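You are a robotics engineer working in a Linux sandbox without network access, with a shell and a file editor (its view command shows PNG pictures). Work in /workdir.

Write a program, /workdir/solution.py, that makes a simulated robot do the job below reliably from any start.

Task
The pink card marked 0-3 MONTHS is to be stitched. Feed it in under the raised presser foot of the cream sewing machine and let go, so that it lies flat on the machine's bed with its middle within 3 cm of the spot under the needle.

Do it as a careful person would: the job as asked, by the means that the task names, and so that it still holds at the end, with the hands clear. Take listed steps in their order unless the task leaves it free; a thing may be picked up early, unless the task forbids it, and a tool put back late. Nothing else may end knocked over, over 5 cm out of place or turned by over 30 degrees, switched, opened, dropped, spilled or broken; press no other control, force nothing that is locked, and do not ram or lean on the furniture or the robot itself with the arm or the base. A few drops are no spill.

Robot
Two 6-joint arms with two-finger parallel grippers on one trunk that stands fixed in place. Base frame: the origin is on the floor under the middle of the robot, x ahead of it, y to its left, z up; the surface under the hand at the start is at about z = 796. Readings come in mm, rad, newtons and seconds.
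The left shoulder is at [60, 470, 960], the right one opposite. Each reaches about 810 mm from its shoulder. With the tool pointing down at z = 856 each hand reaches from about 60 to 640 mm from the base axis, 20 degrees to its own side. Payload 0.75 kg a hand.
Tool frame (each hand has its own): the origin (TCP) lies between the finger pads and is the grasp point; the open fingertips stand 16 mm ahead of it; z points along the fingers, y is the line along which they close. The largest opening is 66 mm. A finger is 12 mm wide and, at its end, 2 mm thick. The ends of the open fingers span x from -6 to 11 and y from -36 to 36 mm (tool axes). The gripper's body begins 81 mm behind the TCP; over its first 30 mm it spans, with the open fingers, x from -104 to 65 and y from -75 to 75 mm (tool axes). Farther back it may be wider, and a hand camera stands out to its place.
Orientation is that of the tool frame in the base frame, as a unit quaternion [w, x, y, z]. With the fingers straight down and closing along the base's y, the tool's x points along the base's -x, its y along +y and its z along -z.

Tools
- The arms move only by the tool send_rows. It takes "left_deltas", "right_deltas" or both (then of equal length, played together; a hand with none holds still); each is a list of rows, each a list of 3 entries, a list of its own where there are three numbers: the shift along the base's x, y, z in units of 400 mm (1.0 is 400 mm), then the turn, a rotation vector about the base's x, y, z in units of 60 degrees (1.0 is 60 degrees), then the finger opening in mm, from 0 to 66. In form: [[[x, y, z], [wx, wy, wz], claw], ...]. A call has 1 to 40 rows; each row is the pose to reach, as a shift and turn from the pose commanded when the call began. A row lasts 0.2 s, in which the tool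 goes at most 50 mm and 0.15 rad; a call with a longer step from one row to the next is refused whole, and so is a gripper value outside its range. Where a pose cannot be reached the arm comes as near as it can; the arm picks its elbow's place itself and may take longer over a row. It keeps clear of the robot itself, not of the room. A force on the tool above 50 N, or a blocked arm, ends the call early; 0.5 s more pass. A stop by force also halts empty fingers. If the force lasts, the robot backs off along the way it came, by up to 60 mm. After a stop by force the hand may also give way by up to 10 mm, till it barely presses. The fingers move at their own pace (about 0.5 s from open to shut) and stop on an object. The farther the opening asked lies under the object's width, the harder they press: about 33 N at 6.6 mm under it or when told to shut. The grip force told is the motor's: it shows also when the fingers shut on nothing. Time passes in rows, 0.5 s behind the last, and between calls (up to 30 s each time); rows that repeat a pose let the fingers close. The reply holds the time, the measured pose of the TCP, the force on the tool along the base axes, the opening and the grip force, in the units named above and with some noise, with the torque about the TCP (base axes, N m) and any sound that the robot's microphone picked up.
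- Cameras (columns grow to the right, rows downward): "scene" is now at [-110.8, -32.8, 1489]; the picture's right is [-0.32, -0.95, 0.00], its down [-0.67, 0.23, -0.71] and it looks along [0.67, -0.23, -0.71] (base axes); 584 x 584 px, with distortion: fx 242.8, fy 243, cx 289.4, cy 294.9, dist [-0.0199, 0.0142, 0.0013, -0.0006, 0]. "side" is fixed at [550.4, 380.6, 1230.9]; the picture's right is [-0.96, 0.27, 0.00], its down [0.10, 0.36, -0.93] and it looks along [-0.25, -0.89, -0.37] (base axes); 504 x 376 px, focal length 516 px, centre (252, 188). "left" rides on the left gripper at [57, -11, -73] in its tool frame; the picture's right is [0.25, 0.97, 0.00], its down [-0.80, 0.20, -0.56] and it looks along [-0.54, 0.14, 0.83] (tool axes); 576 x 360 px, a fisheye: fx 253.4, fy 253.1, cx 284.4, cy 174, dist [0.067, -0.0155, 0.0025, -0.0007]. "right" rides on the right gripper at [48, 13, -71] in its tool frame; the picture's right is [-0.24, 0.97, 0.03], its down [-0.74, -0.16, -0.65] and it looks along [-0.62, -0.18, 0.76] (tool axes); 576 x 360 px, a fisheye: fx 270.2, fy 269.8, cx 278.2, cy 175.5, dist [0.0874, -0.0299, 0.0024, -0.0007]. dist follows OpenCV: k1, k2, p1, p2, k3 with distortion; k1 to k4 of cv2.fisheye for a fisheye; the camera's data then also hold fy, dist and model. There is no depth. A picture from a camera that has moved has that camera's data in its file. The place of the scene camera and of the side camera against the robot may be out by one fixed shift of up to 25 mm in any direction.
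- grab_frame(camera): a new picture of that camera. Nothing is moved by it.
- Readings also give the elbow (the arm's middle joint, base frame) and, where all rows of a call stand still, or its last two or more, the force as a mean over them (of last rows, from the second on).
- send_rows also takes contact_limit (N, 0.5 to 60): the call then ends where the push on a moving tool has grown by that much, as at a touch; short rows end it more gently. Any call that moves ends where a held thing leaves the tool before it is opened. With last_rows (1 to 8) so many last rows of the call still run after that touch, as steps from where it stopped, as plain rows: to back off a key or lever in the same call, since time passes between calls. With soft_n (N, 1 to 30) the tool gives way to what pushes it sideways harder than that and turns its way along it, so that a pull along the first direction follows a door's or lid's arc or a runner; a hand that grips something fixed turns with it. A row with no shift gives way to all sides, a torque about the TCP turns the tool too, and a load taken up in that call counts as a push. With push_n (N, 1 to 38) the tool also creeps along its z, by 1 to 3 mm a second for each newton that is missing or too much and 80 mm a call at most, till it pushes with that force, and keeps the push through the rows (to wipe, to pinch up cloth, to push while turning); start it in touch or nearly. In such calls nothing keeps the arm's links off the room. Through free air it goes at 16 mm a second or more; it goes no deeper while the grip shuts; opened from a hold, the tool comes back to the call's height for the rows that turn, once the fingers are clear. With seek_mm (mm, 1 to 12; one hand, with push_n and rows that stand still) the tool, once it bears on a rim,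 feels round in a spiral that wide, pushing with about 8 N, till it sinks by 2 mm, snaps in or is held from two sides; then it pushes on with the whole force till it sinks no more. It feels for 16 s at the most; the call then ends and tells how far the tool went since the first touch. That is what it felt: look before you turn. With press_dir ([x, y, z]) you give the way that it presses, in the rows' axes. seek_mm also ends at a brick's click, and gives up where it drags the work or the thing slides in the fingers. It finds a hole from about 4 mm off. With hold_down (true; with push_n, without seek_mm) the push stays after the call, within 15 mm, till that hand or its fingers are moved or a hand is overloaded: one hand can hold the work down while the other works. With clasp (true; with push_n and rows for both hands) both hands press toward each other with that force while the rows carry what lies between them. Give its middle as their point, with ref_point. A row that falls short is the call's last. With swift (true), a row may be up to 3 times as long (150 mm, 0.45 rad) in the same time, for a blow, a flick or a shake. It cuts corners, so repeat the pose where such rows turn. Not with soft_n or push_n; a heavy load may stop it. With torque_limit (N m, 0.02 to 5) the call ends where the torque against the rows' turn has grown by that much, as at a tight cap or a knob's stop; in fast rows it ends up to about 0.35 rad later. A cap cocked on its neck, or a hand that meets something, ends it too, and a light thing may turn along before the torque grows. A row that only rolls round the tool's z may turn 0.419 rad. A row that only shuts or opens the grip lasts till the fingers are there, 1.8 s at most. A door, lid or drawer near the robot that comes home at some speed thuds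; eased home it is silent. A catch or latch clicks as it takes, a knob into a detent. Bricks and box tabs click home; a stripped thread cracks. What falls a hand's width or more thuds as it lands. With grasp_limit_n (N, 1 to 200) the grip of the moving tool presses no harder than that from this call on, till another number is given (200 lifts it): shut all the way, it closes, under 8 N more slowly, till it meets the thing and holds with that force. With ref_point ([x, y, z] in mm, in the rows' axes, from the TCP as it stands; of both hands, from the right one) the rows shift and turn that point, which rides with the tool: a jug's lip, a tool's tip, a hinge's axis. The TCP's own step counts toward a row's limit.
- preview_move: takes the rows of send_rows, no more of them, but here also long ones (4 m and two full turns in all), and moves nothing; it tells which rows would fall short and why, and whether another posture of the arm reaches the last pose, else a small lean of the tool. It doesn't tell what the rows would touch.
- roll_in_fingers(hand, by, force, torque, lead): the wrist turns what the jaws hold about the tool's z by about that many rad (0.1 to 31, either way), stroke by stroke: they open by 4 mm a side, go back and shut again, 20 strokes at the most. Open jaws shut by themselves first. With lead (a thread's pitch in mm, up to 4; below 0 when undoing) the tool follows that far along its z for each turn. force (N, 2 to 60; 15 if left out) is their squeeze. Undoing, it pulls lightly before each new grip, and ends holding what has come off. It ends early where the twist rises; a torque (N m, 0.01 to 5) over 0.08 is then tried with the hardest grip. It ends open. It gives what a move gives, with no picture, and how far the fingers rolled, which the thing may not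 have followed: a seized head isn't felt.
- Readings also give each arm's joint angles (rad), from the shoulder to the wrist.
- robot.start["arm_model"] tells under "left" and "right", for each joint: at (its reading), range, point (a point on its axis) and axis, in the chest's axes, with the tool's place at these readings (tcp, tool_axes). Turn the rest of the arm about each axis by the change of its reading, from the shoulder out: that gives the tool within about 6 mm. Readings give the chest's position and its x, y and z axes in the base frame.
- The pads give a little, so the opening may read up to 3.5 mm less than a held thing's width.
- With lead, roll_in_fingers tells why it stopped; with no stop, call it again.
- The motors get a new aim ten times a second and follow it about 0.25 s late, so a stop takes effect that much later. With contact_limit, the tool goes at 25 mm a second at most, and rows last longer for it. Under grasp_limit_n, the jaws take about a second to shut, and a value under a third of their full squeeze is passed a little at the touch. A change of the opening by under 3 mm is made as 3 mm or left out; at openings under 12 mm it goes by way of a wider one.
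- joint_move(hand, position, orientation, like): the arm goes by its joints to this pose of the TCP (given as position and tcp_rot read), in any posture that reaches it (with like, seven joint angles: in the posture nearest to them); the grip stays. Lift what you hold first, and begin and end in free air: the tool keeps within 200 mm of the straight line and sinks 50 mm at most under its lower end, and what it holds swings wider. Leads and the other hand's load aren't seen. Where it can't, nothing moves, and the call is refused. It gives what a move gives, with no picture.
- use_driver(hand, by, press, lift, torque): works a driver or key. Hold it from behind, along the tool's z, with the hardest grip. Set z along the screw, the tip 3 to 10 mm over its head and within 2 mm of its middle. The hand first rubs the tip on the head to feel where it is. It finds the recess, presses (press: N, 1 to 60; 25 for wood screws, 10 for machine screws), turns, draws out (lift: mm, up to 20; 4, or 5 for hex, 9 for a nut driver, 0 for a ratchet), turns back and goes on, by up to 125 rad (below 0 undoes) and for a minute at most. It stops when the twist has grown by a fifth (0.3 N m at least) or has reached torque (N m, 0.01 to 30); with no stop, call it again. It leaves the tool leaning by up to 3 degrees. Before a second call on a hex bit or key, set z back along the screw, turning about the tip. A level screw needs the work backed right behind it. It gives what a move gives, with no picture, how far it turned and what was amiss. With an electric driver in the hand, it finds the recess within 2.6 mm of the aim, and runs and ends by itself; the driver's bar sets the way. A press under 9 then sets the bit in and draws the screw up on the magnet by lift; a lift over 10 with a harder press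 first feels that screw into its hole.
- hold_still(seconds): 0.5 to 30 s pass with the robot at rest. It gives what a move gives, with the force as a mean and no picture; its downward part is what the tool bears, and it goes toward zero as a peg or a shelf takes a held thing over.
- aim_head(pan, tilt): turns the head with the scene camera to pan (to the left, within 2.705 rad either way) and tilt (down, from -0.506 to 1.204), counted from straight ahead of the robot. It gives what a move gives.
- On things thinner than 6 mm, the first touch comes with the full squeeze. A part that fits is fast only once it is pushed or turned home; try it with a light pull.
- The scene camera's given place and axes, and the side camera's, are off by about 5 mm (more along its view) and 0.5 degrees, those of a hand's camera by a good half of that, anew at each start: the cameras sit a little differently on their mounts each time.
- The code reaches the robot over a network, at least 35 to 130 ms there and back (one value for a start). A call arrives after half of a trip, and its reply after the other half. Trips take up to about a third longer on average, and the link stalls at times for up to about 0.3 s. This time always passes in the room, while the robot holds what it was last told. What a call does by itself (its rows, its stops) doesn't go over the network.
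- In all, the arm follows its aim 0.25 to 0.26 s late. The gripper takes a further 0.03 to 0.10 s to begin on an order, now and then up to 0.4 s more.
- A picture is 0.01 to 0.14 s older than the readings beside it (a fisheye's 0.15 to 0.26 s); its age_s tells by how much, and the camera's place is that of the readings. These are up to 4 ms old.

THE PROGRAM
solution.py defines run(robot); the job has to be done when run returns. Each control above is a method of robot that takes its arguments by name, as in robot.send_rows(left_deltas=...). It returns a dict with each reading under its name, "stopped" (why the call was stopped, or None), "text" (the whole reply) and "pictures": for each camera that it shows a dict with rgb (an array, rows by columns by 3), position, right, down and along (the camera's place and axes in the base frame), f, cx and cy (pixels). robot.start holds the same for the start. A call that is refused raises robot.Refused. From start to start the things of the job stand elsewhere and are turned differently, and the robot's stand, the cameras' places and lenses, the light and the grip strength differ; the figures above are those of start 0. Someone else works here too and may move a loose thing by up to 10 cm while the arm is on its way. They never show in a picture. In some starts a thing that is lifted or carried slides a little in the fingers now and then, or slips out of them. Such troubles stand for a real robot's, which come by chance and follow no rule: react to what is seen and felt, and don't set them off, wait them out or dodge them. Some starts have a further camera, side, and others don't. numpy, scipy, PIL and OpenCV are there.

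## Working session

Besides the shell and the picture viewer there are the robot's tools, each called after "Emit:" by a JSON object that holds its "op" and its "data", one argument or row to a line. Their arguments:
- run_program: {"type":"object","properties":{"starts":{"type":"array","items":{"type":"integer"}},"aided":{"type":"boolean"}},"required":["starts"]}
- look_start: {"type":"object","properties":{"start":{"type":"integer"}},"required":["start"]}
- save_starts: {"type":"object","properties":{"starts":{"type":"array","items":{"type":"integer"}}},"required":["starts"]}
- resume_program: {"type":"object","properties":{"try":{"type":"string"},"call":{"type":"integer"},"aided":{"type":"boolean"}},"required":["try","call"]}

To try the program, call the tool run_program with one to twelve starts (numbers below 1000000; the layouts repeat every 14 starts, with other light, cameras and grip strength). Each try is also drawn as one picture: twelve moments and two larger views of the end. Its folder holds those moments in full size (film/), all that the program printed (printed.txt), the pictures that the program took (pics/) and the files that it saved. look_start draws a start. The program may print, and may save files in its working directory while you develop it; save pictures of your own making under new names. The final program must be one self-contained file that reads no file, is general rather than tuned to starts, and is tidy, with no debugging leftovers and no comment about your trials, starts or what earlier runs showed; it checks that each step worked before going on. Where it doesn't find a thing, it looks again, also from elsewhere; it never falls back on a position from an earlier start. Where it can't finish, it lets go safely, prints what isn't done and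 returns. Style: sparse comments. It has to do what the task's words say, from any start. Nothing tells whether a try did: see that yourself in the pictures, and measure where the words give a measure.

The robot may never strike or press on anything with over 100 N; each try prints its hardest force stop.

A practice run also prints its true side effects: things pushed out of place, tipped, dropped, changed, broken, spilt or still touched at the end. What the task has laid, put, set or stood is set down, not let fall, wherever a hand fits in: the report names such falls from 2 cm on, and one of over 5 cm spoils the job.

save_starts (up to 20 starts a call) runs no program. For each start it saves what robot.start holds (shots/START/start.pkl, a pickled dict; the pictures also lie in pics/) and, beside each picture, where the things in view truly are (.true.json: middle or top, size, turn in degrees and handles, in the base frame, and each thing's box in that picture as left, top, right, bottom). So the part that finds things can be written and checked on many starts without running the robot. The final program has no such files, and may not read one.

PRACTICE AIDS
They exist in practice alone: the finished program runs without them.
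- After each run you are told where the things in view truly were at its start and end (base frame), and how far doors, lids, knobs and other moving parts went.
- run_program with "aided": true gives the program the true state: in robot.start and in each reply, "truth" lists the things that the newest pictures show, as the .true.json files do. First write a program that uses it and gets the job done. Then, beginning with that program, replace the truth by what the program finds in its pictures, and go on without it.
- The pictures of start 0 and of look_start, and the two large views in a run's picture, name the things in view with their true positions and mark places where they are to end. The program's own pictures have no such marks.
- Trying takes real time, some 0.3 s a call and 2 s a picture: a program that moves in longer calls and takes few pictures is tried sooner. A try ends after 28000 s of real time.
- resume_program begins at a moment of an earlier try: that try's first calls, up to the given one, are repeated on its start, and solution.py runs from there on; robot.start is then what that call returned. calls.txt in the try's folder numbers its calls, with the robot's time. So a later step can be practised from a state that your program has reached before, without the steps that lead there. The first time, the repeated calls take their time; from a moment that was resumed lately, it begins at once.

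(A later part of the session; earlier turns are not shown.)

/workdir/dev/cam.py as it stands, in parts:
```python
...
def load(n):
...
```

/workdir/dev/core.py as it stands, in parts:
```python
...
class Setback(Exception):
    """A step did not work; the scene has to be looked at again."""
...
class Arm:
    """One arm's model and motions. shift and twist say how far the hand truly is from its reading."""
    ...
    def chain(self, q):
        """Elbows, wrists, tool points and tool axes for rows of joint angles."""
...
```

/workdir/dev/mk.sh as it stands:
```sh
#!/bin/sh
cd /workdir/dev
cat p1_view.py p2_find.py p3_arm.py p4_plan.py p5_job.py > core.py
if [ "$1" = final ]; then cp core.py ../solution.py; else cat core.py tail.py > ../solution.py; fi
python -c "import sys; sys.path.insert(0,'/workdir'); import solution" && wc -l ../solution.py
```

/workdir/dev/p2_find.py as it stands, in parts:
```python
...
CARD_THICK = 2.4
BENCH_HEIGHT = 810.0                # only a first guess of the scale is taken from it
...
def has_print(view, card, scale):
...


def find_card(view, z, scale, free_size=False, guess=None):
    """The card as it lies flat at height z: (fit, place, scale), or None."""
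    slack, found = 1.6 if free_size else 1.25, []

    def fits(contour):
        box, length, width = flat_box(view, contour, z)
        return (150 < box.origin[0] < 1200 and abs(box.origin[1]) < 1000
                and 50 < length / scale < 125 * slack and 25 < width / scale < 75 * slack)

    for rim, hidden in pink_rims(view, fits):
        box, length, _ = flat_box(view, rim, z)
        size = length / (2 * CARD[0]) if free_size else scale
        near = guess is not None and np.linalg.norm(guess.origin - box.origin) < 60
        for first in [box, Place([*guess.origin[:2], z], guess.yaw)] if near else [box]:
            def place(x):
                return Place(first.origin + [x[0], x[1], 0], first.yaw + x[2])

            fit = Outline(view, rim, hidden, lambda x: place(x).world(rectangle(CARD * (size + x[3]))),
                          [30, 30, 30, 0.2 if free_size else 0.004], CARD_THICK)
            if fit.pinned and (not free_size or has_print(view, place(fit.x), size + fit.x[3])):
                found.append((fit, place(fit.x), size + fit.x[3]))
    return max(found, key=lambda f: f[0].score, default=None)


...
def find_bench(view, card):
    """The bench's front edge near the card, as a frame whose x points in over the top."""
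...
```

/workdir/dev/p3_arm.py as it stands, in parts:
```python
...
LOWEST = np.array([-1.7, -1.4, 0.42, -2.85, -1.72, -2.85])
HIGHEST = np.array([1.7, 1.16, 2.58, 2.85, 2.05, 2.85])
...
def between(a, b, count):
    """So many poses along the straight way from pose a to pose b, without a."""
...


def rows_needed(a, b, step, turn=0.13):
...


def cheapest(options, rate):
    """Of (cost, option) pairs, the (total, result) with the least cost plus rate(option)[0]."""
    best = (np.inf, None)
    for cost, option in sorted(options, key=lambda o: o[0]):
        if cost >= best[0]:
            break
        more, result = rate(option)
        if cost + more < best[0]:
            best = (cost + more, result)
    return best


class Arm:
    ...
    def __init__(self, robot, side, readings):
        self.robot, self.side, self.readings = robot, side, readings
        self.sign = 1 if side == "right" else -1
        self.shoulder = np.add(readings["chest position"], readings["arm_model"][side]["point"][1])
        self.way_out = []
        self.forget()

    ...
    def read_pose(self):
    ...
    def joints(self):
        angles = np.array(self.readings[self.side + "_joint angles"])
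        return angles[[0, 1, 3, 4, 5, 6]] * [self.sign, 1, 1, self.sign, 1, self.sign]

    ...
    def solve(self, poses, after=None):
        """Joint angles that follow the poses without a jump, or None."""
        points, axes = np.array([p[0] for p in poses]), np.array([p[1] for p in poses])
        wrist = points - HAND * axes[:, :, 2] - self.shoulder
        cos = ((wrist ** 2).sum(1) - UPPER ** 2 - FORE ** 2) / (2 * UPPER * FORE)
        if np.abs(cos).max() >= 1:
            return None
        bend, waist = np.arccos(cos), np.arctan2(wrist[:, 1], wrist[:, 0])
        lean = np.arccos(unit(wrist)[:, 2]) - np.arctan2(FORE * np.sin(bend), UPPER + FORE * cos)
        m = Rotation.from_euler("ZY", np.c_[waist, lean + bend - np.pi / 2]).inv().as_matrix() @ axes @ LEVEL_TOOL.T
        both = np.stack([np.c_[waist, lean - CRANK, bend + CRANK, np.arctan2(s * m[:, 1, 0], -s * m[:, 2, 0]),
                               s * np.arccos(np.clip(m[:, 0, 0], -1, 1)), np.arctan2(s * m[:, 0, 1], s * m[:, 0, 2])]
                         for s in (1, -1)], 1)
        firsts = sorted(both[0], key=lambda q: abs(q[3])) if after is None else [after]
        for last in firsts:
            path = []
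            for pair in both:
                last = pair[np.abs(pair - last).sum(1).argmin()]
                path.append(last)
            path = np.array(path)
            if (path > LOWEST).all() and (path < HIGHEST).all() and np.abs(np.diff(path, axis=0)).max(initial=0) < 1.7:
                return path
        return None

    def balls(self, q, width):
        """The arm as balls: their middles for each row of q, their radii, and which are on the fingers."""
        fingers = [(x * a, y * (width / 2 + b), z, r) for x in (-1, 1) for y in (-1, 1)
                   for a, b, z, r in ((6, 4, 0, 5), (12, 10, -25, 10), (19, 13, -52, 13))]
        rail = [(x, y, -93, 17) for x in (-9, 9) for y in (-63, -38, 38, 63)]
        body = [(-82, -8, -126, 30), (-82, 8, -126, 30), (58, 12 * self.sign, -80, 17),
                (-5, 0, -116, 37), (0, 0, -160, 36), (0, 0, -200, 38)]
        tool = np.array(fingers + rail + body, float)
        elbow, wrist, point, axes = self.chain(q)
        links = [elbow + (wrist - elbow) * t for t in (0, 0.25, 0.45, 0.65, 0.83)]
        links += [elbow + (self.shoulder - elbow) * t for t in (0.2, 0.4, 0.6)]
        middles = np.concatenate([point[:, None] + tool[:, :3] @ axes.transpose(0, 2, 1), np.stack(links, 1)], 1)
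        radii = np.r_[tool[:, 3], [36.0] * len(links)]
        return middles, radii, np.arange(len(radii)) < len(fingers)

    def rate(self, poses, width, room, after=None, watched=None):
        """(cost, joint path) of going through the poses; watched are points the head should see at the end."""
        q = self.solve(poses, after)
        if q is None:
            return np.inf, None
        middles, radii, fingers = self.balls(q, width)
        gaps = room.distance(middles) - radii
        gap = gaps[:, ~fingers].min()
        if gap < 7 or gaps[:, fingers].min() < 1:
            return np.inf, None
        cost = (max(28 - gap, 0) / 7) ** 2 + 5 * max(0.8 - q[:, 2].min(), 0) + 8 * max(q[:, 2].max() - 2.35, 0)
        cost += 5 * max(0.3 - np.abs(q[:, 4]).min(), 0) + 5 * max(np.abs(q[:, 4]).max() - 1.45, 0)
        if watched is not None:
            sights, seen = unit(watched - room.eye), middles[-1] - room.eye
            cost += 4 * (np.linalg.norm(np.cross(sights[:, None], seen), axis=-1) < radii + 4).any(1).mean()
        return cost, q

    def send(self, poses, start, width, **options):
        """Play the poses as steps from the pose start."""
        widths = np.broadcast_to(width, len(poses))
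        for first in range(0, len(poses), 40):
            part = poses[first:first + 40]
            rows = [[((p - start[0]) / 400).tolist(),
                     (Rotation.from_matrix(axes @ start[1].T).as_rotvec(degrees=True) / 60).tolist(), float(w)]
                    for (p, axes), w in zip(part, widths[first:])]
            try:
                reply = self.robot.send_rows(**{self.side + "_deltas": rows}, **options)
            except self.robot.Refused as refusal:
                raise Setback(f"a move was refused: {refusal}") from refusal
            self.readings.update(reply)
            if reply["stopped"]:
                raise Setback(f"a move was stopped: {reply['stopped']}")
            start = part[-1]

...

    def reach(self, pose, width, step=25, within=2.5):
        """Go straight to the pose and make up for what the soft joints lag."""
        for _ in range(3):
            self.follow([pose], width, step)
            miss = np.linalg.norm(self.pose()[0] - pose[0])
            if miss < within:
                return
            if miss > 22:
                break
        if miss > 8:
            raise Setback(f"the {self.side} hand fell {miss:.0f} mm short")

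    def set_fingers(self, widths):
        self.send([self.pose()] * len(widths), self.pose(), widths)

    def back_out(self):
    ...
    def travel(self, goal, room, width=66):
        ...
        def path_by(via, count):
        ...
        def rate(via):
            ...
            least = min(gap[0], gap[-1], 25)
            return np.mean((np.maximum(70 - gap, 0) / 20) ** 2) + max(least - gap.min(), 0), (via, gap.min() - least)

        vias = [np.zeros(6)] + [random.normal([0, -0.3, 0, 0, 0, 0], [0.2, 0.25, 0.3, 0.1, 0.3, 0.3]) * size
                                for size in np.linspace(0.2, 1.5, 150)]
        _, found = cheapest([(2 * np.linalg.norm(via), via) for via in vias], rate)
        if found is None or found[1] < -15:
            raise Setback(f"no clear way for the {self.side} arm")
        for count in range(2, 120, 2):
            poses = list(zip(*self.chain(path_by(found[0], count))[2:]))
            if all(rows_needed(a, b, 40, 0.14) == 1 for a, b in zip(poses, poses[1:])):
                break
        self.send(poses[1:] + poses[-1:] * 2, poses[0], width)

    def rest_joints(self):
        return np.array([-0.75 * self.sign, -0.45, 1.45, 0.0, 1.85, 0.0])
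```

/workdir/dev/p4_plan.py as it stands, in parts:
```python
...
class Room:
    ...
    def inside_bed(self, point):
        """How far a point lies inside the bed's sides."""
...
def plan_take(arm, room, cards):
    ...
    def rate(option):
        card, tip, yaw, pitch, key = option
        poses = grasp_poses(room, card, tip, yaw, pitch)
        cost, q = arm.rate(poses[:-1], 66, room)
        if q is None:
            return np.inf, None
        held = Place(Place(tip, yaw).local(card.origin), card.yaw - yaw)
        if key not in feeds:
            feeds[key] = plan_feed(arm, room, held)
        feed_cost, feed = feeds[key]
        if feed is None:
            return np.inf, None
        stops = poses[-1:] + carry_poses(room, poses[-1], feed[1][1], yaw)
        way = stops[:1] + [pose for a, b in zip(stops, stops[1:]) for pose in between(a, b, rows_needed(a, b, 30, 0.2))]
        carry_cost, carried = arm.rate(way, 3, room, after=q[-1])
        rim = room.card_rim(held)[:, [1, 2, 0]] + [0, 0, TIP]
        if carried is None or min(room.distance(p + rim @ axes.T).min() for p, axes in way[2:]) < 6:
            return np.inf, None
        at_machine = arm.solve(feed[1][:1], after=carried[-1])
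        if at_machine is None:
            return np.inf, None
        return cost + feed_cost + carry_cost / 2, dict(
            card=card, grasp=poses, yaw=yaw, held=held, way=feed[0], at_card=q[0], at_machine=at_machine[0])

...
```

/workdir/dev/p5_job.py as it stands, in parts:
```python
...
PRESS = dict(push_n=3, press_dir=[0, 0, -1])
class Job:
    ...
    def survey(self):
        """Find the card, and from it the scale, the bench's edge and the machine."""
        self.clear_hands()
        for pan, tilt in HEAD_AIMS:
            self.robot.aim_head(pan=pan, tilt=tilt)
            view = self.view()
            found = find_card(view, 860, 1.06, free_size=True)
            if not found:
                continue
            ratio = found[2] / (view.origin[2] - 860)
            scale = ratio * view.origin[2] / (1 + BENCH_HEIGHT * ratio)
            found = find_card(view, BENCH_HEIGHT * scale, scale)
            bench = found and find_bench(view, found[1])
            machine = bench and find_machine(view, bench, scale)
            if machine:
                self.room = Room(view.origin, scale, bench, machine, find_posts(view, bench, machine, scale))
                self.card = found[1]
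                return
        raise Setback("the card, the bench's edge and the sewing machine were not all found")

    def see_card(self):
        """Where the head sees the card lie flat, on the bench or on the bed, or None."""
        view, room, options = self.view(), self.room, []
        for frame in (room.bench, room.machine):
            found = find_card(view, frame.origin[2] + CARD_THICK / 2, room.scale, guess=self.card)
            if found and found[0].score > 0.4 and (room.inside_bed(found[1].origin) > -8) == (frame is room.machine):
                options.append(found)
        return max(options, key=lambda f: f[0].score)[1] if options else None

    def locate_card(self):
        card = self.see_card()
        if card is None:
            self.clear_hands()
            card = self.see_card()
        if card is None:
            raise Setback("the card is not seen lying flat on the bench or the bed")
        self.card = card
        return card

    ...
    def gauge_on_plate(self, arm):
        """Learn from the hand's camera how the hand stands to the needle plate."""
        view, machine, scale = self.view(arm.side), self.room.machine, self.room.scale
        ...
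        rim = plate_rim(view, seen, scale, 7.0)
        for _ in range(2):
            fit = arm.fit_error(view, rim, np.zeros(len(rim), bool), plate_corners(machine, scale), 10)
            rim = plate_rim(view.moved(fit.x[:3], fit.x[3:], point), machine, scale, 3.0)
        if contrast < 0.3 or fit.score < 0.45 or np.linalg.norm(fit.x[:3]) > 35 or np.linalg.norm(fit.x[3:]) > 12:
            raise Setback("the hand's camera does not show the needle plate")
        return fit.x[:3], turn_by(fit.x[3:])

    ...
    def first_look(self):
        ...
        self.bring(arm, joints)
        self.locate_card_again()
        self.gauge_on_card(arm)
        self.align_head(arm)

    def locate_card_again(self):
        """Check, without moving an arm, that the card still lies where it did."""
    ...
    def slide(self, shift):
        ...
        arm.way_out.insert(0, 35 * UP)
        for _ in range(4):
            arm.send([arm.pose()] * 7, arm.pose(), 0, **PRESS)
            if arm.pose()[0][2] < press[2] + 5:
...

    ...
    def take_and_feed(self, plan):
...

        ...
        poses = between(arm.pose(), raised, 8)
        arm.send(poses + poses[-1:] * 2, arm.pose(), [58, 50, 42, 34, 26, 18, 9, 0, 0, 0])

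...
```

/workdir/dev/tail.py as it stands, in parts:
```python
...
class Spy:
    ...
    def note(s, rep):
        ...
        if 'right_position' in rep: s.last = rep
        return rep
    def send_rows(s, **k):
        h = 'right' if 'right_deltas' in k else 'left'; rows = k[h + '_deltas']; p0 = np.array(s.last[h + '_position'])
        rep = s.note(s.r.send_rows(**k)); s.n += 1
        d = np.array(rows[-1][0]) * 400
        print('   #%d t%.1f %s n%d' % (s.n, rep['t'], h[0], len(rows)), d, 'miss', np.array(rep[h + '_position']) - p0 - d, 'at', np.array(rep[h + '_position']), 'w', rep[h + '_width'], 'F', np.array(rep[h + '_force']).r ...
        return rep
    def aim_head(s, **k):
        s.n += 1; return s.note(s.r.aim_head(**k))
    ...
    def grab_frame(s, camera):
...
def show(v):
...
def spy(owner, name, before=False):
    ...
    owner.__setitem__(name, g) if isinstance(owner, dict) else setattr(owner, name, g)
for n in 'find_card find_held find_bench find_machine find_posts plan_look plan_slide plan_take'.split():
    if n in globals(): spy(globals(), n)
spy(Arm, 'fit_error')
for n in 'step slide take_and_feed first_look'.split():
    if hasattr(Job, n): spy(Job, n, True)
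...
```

Emit:
{"op": "run_program", "data": {
  "starts": [0,15],
  "aided": true
}}

```text
start 0: the program ran to its end; ended at 88 s after 54 calls; force stops 0; side effects: none; picture: runs/010_start0/film.png
truly, at the start (base frame, mm): store card middle [335.0, -176.0, 797.0], turned 177.0 degrees; sewing machine bed top [499.0, -446.0, 861.0], turned -93.0 degrees; sewing machine foot lever middle [488.0, -380.0, 982.0], turned to 0.1 degrees (shut 0.0, open 50.0); sewing machine needle bar middle [498.0, -427.0, 926.0], slid to 1.0 (shut 0.0, open 25.0); sewing machine presser foot middle [512.0, -428.0, 903.0], slid to 0.0 (shut 0.0, open 21.0); sewing machine middle [504.0, -539.0, 942.0], turned -93.0 degrees; denim patch middle [423.0, 160.0, 797.0], its own corners [[486.0, 212.0, 797.0], [376.0, 219.0, 801.0], [363.0, 110.0, 797.0], [473.0, 103.0, 797.0]], 100% lying open; sewing machine stitch dial middle [423.0, -658.0, 945.0], turned to 0.0 degrees (shut 0.0, open 120.0); fabric shaver power switch middle [571.0, -175.0, 875.0], slid to -0.0 (shut 0.0, open 13.0); bobbin middle [577.0, -31.0, 801.0], turned 147.0 degrees; belt punch lever middle [647.0, 59.0, 1013.0], turned to -0.0 degrees (shut 0.0, open 32.0); bobbin middle [575.0, -105.0, 801.0], turned 131.0 degrees; fabric shaver middle [594.0, -186.0, 859.0], turned -117.0 degrees; sewing machine power switch middle [411.0, -684.0, 822.0], slid to -0.0 (shut 0.0, open 13.0); belt punch ram middle [675.0, 58.0, 934.0], slid to -0.0 (shut 0.0, open 35.0); bobbin middle [665.0, -122.0, 801.0], turned -166.0 degrees
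truly, at the end (base frame, mm): store card middle [335.0, -176.0, 797.0], turned 177.0 degrees; sewing machine bed top [499.0, -446.0, 861.0], turned -93.0 degrees; thermostat dial middle [252.0, 801.0, 1197.0], turned to 120.0 degrees (shut 0.0, open 240.0); hook rail first hook middle [458.0, 795.0, 1021.0], turned to 0.0 degrees (shut 0.0, open 42.0); denim patch middle [423.0, 160.0, 797.0], its own corners [[486.0, 212.0, 797.0], [376.0, 219.0, 801.0], [363.0, 110.0, 797.0], [473.0, 103.0, 797.0]], 100% lying open; hook rail second hook middle [518.0, 761.0, 1007.0], turned to 42.0 degrees (shut 0.0, open 42.0); hook rail third hook middle [581.0, 789.0, 1021.0], turned to 0.0 degrees (shut 0.0, open 42.0)
truly, parts that move: sewing machine foot lever turns from 0 (shut) to 50 (open) degrees: 0.1 at the start, 0.1 to 0.1 on the way, 0.1 at the end; sewing machine needle bar slides from 0 (shut) to 25 (open) mm: 1 at the start, 1 to 1 on the way, 1 at the end; sewing machine presser foot slides from 0 (shut) to 21 (open) mm: 0 at the start, 0 to 0 on the way, 0 at the end; sewing machine stitch dial turns from 0 (shut) to 120 (open) degrees: 0 at the start, 0 to 0 on the way, 0 at the end; fabric shaver power switch slides from 0 (shut) to 13 (open) mm: -0 at the start, -0 to -0 on the way, -0 at the end; belt punch lever turns from 0 (shut) to 32 (open) degrees: -0 at the start, -0 to -0 on the way, -0 at the end; sewing machine power switch slides from 0 (shut) to 13 (open) mm: -0 at the start, -0 to -0 on the way, -0 at the end; belt punch ram slides from 0 (shut) to 35 (open) mm: -0 at the start, -0 to -0 on the way, -0 at the end
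.0]], 'moves': 'turns', 'axis': [1.0, -0.05, 0.0], 'pivot': [458.0, 798.0, 973.0], 'now': 0.0, 'shut_open': [0.0, 42.0]}, {'name': 'denim patch', 'centre': [423.0, 160.0, 797.0], 'corners': [[473.0, 103.0, 797.0], [486.0, 212.0, 797.0], [376.0, 219.0, 801.0], [363.0, 110.0, 797.0]], 'top_z': 801.0, 'own_corners': [[486.0, 212.0, 797.0], [376.0, 219.0, 801.0], [363.0, 110.0, 797.0], [473.0, 103.0, 797.0]], 'lies_open': 1.0}, {'name': 'hook rail second hook', 'centre': [518.0, 761.0, 1007.0], 'handles': [[516.0, 719.0, 1027.0]], 'moves': 'turns', 'axis': [1.0, -0.05, 0.0], 'pivot': [520.0, 795.0, 973.0], 'now': 42.0, 'shut_open': [0.0, 42.0]}, {'name': 'hook rail third hook', 'centre': [581.0, 789.0, 1021.0], 'handles': [[580.0, 772.0, 1064.0]], 'moves': 'turns', 'axis': [1.0, -0.05, 0.0], 'pivot': [581.0, 792.0, 973.0], 'now': 0.0, 'shut_open': [0.0, 42.0]}], 'pictures': {}}
{'stopped': None, 'text': "right hand would fall short: row 1 (row 1: the arm can't take that pose from this posture; short by 70.0 mm and 0.0 rad; another posture of the arm reaches the last pose)", 'right hand would fall short': "row 1 (row 1: the arm can't take that pose from this posture; short by 70.0 mm and 0.0 rad; another posture of the arm reaches the last pose)", 'truth': [{'name': 'store card', 'centre': [335.0, -176.0, 797.0], 'size': [118.0, 71.0, 2.0], 'yaw': 177.0, 'tilt': 0, 'foot_top_z': [796.0, 799.0]}, {'name': 'sewing machine bed', 'top': [499.0, -446.0, 861.0], 'size': [158.0, 130.0], 'yaw': -93.0}, {'name': 'hook rail first hook', 'centre': [458.0, 795.0, 1021.0], 'handles': [[457.0, 777.0, 1064.0]], 'moves': 'turns', 'axis': [1.0, -0.05, 0.0], 'pivot': [458.0, 798.0, 973.0], 'now': 0.0, 'shut_open': [0.0, 42.0]}, {'name': 'denim patch', 'centre': [423.0, 160.0, 797.0], 'corners':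 [[473.0, 103.0, 797.0], [486.0, 212.0, 797.0], [376.0, 219.0, 801.0], [363.0, 110.0, 797.0]], 'top_z': 801.0, 'own_corners': [[486.0, 212.0, 797.0], [376.0, 219.0, 801.0], [363.0, 110.0, 797.0], [473.0, 103.0, 797.0]], 'lies_open': 1.0}, {'name': 'hook rail second hook', 'centre': [518.0, 761.0, 1007.0], 'handles': [[516.0, 719.0, 1027.0]], 'moves': 'turns', 'axis': [1.0, -0.05, 0.0], 'pivot': [520.0, 795.0, 973.0], 'now': 42.0, 'shut_open': [0.0, 42.0]}, {'name': 'hook rail third hook', 'centre': [581.0, 789.0, 1021.0], 'handles': [[580.0, 772.0, 1064.0]], 'moves': 'turns', 'axis': [1.0, -0.05, 0.0], 'pivot': [581.0, 792.0, 973.0], 'now': 0.0, 'shut_open': [0.0, 42.0]}], 'pictures': {}}

start 15: the program ran to its end; ended at 88 s after 54 calls; force stops 0; side effects: none; picture: runs/010_start15/film.png
truly, at the start (base frame, mm): store card middle [760.0, -286.0, 840.0], turned 175.0 degrees; sewing machine bed top [803.0, -512.0, 907.0], turned -95.0 degrees; blue bib middle [768.0, 314.0, 840.0], its own corners [[841.0, 379.0, 840.0], [718.0, 393.0, 840.0], [698.0, 252.0, 840.0], [821.0, 238.0, 841.0]], 100% lying open
truly, at the end (base frame, mm): store card middle [760.0, -286.0, 840.0], turned 175.0 degrees; sewing machine bed top [803.0, -512.0, 907.0], turned -95.0 degrees; thermostat dial middle [601.0, 794.0, 1256.0], turned to 120.0 degrees (shut 0.0, open 240.0)
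truly, parts that move: sewing machine foot lever turns from 0 (shut) to 50 (open) degrees: 0.1 at the start, 0.1 to 0.1 on the way, 0.1 at the end; thermostat dial turns from 0 (shut) to 240 (open) degrees: 120 at the start, 120 to 120 on the way, 120 at the end
jm refused [1.3, 0, 2.0, 0.2, -0.6, 1.5] it found no way there; nothing moved
jm [ 0.5 -0.5  2.   0.   0.5  0. ] [-0.004  0.025 -0.005 -0.003  0.013  0.005] dt 2.5 None
jm [ 1.3   0.1   1.95  0.2  -0.6   1.5 ] [-0.007  0.001  0.015 -0.001  0.014 -0.001] dt 2.1 None
{'stopped': None, 'text': "right hand would fall short: row 1, 2 (row 1: the arm can't take that pose from this posture; short by 70.0 mm and 0.0 rad; no clear posture reaches the last pose from here)", 'right hand would fall short': "row 1, 2 (row 1: the arm can't take that pose from this posture; short by 70.0 mm and 0.0 rad; no clear posture reaches the last pose from here)", 'truth': [{'name': 'store card', 'centre': [760.0, -286.0, 840.0], 'size': [123.0, 74.0, 2.0], 'yaw': 175.0, 'tilt': 0, 'foot_top_z': [839.0, 842.0]}, {'name': 'sewing machine bed', 'top': [803.0, -512.0, 907.0], 'size': [164.0, 135.0], 'yaw': -95.0}], 'pictures': {}}
{'stopped': None, 'text': "right hand would fall short: row 1 (row 1: the arm can't take that pose from this posture; short by 70.0 mm and 0.0 rad; another posture of the arm reaches the last pose)", 'right hand would fall short': "row 1 (row 1: the arm can't take that pose from this posture; short by 70.0 mm and 0.0 rad; another posture of the arm reaches the last pose)", 'truth': [{'name': 'store card', 'centre': [760.0, -286.0, 840.0], 'size': [123.0, 74.0, 2.0], 'yaw': 175.0, 'tilt': 0, 'foot_top_z': [839.0, 842.0]}, {'name': 'sewing machine bed', 'top': [803.0, -512.0, 907.0], 'size': [164.0, 135.0], 'yaw':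 -95.0}], 'pictures': {}}
```

```bash
cd /workdir/dev; head -3 ../runs/010_start0/printed.txt; cat > t_lag.py <<'E'
exec(open('core.py').read())
import pickle
from cam import load
np.set_printoptions(precision=1, suppress=True, linewidth=200)
arm=Arm(None,'right',load(0)[0])
img=np.full((600,1500,3),255,np.uint8)
for r,n in enumerate((0,15)):
    L=pickle.load(open(f'../runs/010_start{n}/lag.pkl','rb'))
    Q=np.array([l['q'] for l in L]);R=np.array([l['read'] for l in L])
    lag=(Q-R)[1:]*1000; want=(Q[1:]-R[:-1])*1000
    tau=[]
    for l in L[1:]:
        q=l['read'];c=arm.chain(np.array([q]+[q+1e-4*e for e in np.eye(6)]))
        Jp=(c[2][1:]-c[2][0])/1e-4/1000; Jr=Rotation.from_matrix(c[3][1:]@c[3][0].T).as_rotvec()/1e-4
        tau.append(Jp@l['F']+Jr@l['M'])
    tau=np.array(tau)
    for j in range(6):
        ox,oy=125+250*j,150+300*r
        cv2.line(img,(ox-110,oy),(ox+110,oy),(200,200,200));cv2.line(img,(ox,oy-120),(ox,oy+120),(200,200,200))
        for w,g,l in zip(want[:,j],lag[:,j],L[1:]): cv2.circle(img,(int(ox+np.clip(w*2,-110,110)),int(oy-g*5)),2,(255,0,0) if l['rest'] else (0,0,255),-1)
        A=np.c_[tau[:,j],np.ones(len(tau))];k=np.linalg.lstsq(A,lag[:,j],rcond=None)[0]
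        print(n,j,'+',lag[want[:,j]>25,j].mean().round(1),lag[want[:,j]>25,j].std().round(1),'-',lag[want[:,j]<-30,j].mean().round(1),lag[want[:,j]<-30,j].std().round(1),'tau fit',k,(A@k-lag[:,j]).std().round(1))
    print('fk',(arm.chain(R)[2]-[l['p'] for l in L]).std(0))
cv2.imwrite('../m1.png',img)
E
python t_lag.py
```

```text
jm refused [1.3, 0, 2.0, 0.2, -0.6, 1.5] it found no way there; nothing moved
jm [ 0.5 -0.5  2.   0.   0.5  0. ] [-0.004  0.027 -0.005  0.     0.013  0.   ] dt 2.3 None
jm [ 1.3   0.1   1.95  0.2  -0.6   1.5 ] [-0.003  0.001  0.017 -0.003  0.005 -0.006] dt 2.0 None
0 0 + 3.2 3.0 - -2.5 2.8 tau fit [-3.6  0.1] 3.1
0 1 + -1.9 2.0 - -39.3 2.8 tau fit [ -4.7 -15.8] 3.9
0 2 + 3.8 3.7 - -15.9 4.4 tau fit [-2.8 -5.3] 4.7
0 3 + 7.4 6.7 - -3.4 5.1 tau fit [0.2 2.5] 6.5
0 4 + 1.6 4.1 - -5.0 4.7 tau fit [-0.4 -2.1] 4.5
0 5 + 0.2 4.8 - -6.3 5.3 tau fit [11.9 -3.3] 5.6
fk [0.3 0.2 0.4]
15 0 + 3.7 1.9 - -3.8 2.2 tau fit [-2.9  0.3] 3.0
15 1 + -1.5 1.6 - -37.3 3.3 tau fit [ -4.9 -14.7] 4.4
15 2 + 1.7 4.1 - -14.9 3.7 tau fit [-2.6 -5.3] 4.9
15 3 + 4.0 4.8 - 0.3 4.3 tau fit [-2.2  2.4] 6.5
15 4 + 1.7 3.4 - -7.2 3.6 tau fit [-1.  -3.5] 5.6
15 5 + 0.4 2.4 - -5.4 5.8 tau fit [-17.1  -3.4] 5.5
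fk [0.3 0.2 0.4]
```

View /workdir/m1.png

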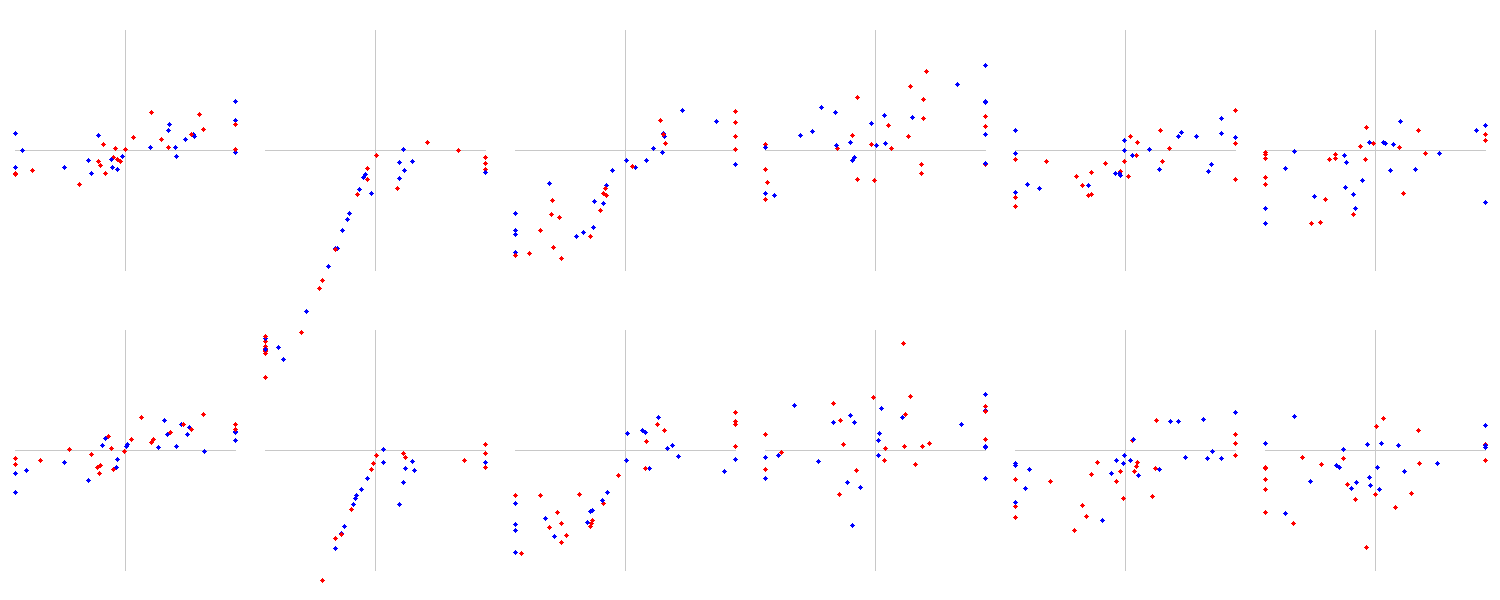

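```bash
cd /workdir/dev; python - <<'E'
p=open('p3_arm.py').read()
a=p.index("        firsts = sorted(both[0]"); b=p.index("    def balls(")
p=p[:a]+'''        paths = [both[:, 0], both[:, 1]]
        if after is not None:
            return min(paths, key=lambda path: np.abs(path[0] - after).sum())
        return min(paths, key=lambda path: np.abs(path[:, 3]).max() + 9 * (not in_range(path)))

'''+p[b:]
p=p.replace('"""Joint angles that follow the poses without a jump, or None."""','"""Joint angles for the poses, with the wrist bent one way throughout, or None."""')
p=p.replace('''def cheapest(''','''def in_range(path):
    return (path > LOWEST).all() and (path < HIGHEST).all()


def cheapest(''')
p=p.replace('''        if q is None:
            return np.inf, None
        middles, radii, fingers''','''        if q is None or not in_range(q) or np.abs(q[:, 4]).min() < 0.15 or (np.abs(np.diff(q, axis=0)) > 1.4).any():
            return np.inf, None
        middles, radii, fingers''')
p=p.replace("        self.way_out = []\n","        self.way_out, self.backward = [], np.zeros(6, bool)\n")
a=p.index("    def send("); b=p.index("    def reach(")
p=p[:a]+'''    def slack(self, q):
        """How much farther each joint trails its command when it turns backward than when it turns forward."""
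        wrist = self.chain(q[None])[1][0] - self.shoulder
        return np.array([5, 8 + 0.072 * np.hypot(*wrist[:2]), 15, 4, 6, 4]) / 1000

    def play(self, path, width, **options):
        """Run along a joint path from its first row, taking up the slack of each joint that reverses."""
        at = path[0]
        aims, widths = [at - self.backward * self.slack(at)], []
        for q, w in zip(path[1:], np.broadcast_to(width, len(path) - 1)):
            moves = np.abs(q - at) > 0.002
            backward = np.where(moves, q < at, self.backward)
            if (backward != self.backward)[1:3].any():
                aims.append(at - backward * self.slack(at))
                widths.append(w)
            at, self.backward = np.where(moves, q, at), backward
            aims.append(at - backward * self.slack(at))
            widths.append(w)
        poses = list(zip(*self.chain(np.array(aims))[2:]))
        steps = [(*pose, float(w)) for a, b, w in zip(poses, poses[1:], widths)
                 for pose in between(a, b, rows_needed(a, b, 49, 0.148))]
        for first in range(0, len(steps), 40):
            start = steps[first - 1] if first else poses[0]
            rows = [[((p - start[0]) / 400).tolist(),
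                     (Rotation.from_matrix(axes @ start[1].T).as_rotvec(degrees=True) / 60).tolist(), w]
                    for p, axes, w in steps[first:first + 40]]
            self.call(self.robot.send_rows, **{self.side + "_deltas": rows}, **options)

    def call(self, control, **arguments):
        try:
            reply = control(**arguments)
        except self.robot.Refused as refusal:
            raise Setback(f"a move was refused: {refusal}") from refusal
        self.readings.update(reply)
        if reply["stopped"]:
            raise Setback(f"a move was stopped: {reply['stopped']}")

    def trace(self, poses, width, **options):
        """Go through the poses, one a row."""
        read = [(point - self.shift, self.twist.T @ axes) for point, axes in poses]
        path = self.solve([self.read_pose()] + read, self.joints())
        if path is None:
            raise Setback(f"a pose is out of the {self.side} arm's reach")
        self.play(path, width, **options)

    def follow(self, poses, width, step=25, **options):
        """Go along straight lines through the poses."""
        path = [self.pose()]
        for pose in poses:
            path += between(path[-1], pose, rows_needed(path[-1], pose, step))
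        self.trace(path[1:], width, **options)

'''+p[b:]
p=p.replace('''        self.send([self.pose()] * len(widths), self.pose(), widths)
''','''        self.trace([self.pose()] * len(widths), widths)

    def press_down(self, level, **push):
        """Let the shut fingers sink till they bear on something, which should be at about this level."""
        for _ in range(5):
            start, height = self.joints(), self.pose()[0][2]
            self.trace([self.pose()] * 6, 0, **push)
            self.backward = np.where(np.abs(self.joints() - start) > 0.003, self.joints() < start, self.backward)
            if self.pose()[0][2] < level - 15:
                break
            if height - 2.5 < self.pose()[0][2] < level + 10:
                return
        raise Setback("the fingers did not come to bear on the card")
''')
a=p.index("        for count in range(2, 120, 2):"); b=p.index("    def rest_joints(")
p=p[:a]+'''        for count in range(2, 120, 2):
            path = path_by(found[0], count)
            poses = list(zip(*self.chain(path)[2:]))
            if all(rows_needed(a, b, 40) == 1 for a, b in zip(poses, poses[1:])):
                break
        # Rows cannot take the wrist through its straight posture; that stretch is gone by the joints.
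        straight = np.flatnonzero(np.abs(path[:, 4]) < 0.25)
        if np.abs(path[:, 4]).min() < 0.12:
            if straight[0] > 0:
                self.play(path[:straight[0] + 1], width)
            self.turn_joints(path[straight[-1]])
            path = np.vstack([self.joints(), path[straight[-1] + 1:]])
        self.play(np.vstack([path, goal]), width)
        if np.abs(self.joints() - goal).max() > 0.25:
            raise Setback(f"the {self.side} arm did not get to its posture")

    def turn_joints(self, q):
        _, _, points, axes = self.chain(q[None])
        x, y, z, w = Rotation.from_matrix(axes[0]).as_quat().tolist()
        self.backward = q < self.joints()
        self.call(self.robot.joint_move, hand=self.side, position=points[0].tolist(), orientation=[w, x, y, z],
                  like=np.insert(q * self.senses, 2, 0).tolist())

'''+p[b:]
p=p.replace("return angles[[0, 1, 3, 4, 5, 6]] * [self.sign, 1, 1, self.sign, 1, self.sign]","return np.delete(angles, 2) * self.senses")
p=p.replace('''        self.shoulder =''','''        self.senses = np.array([self.sign, 1, 1, self.sign, 1, self.sign])
        self.shoulder =''')
open('p3_arm.py','w').write(p)

p=open('p4_plan.py').read()
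p=p.replace("at_machine = arm.solve(feed[1][:1], after=carried[-1])","at_machine = arm.rate(feed[1], 30, room, after=carried[-1])[1]")
open('p4_plan.py','w').write(p)

p=open('p2_find.py').read()
p=p.replace('''def find_card(view, z, scale, free_size=False, guess=None):
    """The card as it lies flat at height z: (fit, place, scale), or None."""''','''def find_cards(view, z, scale, free_size=False, guess=None):
    """What might be the card lying flat at height z, the best first: (fit, place, scale)."""''')
p=p.replace("    return max(found, key=lambda f: f[0].score, default=None)\n","    return sorted(found, key=lambda f: -f[0].score)\n")
open('p2_find.py','w').write(p)

p=open('p5_job.py').read()
p=p.replace('''            found = find_card(view, 860, 1.06, free_size=True)
            if not found:
                continue
            ratio = found[2] /''','''            found = find_cards(view, 860, 1.06, free_size=True)
            if not found or found[0][0].score < 0.8:
                continue
            ratio = found[0][2] /''')
p=p.replace('''find_card(view, BENCH_HEIGHT * scale, scale)
            bench = found and find_bench(view, found[1])''','''find_cards(view, BENCH_HEIGHT * scale, scale)
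            bench = found and find_bench(view, found[0][1])''')
p=p.replace("self.card = found[1]\n","self.card = found[0][1]\n")
a=p.index("            found = find_card(view, frame"); b=p.index("    def locate_card(")
p=p[:a]+'''            for fit, card, _ in find_cards(view, frame.origin[2] + CARD_THICK / 2, room.scale, guess=self.card):
                expected = frame is room.machine or np.linalg.norm(card.origin - self.card.origin) < 130
                if (room.inside_bed(card.origin) > -8) == (frame is room.machine):
                    if fit.score > 0.4 if expected else fit.score > 0.85 and has_print(view, card, room.scale):
                        options.append((fit.score, card))
        return max(options, key=lambda f: f[0])[1] if options else None

'''+p[b:]
a=p.index("        for _ in range(4):\n            arm.send"); b=p.index("        self.locate_card_again()\n        start")
p=p[:a]+"        arm.press_down(press[2], **PRESS)\n"+p[b:]
p=p.replace("arm.send(poses + poses[-1:] * 2, arm.pose(), [58","arm.trace(poses + poses[-1:] * 2, [58")
p=p.replace('''        for _ in range(2):
            fit = arm.fit_error''','''        for _ in range(2):
            if contrast < 0.3 or len(rim) < 30:
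                raise Setback("the hand's camera does not show the needle plate")
            fit = arm.fit_error''')
p=p.replace('''        if contrast < 0.3 or fit.score < 0.45 or np.linalg.norm(fit.x[:3]) > 35 or np.linalg.norm(fit.x[3:]) > 12:
            raise Setback("the hand's camera does not show the needle plate")''','''        if fit.score < 0.45 or np.linalg.norm(fit.x[:3]) > 35 or np.linalg.norm(fit.x[3:]) > 12:
            raise Setback("the needle plate is not where it was seen")''')
open('p5_job.py','w').write(p)

p=open('tail.py').read()
p=p.replace('''    def aim_head(''','''    def joint_move(s, **k):
        s.n += 1; print('   #%d joint_move' % s.n, np.round(k['like'], 2).tolist()); return s.note(s.r.joint_move(**k))
    def aim_head(''')
a=p.index("        d = np.array(rows[-1][0])"); b=p.index("        return rep\n    def joint_move")
p=p[:a]+'''        s.rows = len(rows)
'''+p[b:]
p=p.replace("'find_card find_held","'find_held").replace("spy(Arm, 'fit_error')\n",'''spy(Job, 'see_card')
FITS = []
_fe = Arm.fit_error
def fe(s, *a, **k):
    FITS.append(_fe(s, *a, **k)); return FITS[-1]
Arm.fit_error = fe
def wrap_gauge(name):
    f = getattr(Job, name)
    def g(s, *a, **k):
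        FITS.clear()
        try: return f(s, *a, **k)
        finally: print(' ', name, len(FITS), FITS and show(FITS[-1] if 'plate' in name else max(FITS, key=lambda f: f.score)))
    setattr(Job, name, g)
wrap_gauge('gauge_on_card'); wrap_gauge('gauge_on_plate')
_play = Arm.play
FILM = FILM_CAMS
def play(s, path, width, **k):
    p0 = s.read_pose()[0]; goal = s.chain(path[-1:])[2][0]
    try: _play(s, path, width, **k)
    finally:
        r = s.readings; h = s.side; names = [f.name for f in traceback.extract_stack()]
        print('   #%d t%.1f %s %s n%d' % (s.robot.n, r['t'], h[0], [n for n in names if hasattr(Arm, n)][0], s.robot.rows), goal - p0, 'miss', s.read_pose()[0] - goal, 'at', s.read_pose()[0], 'w', r[h + '_width'], 'F', np.array(r[h + '_force']).round(), r['stopped'] or '', *[l for l in r['text'].split('\\n') if 'sound' in l or 'hear' in l or 'reach' in l])
        if 'take_and_feed' in names and 'travel' not in names:
            for c in FILM:
                if c in s.robot.start['pictures']: s.robot.grab_frame(c)
Arm.play = play
''')
open('tail.py','w').write(p)
E
sed -i 's/else cat core.py tail.py > ..\/solution.py/else cat core.py tail.py | sed "s\/FILM_CAMS\/\\"$1\\".split()\/" > ..\/solution.py/' mk.sh; ./mk.sh "side right"
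```

```text
1204 ../solution.py
```

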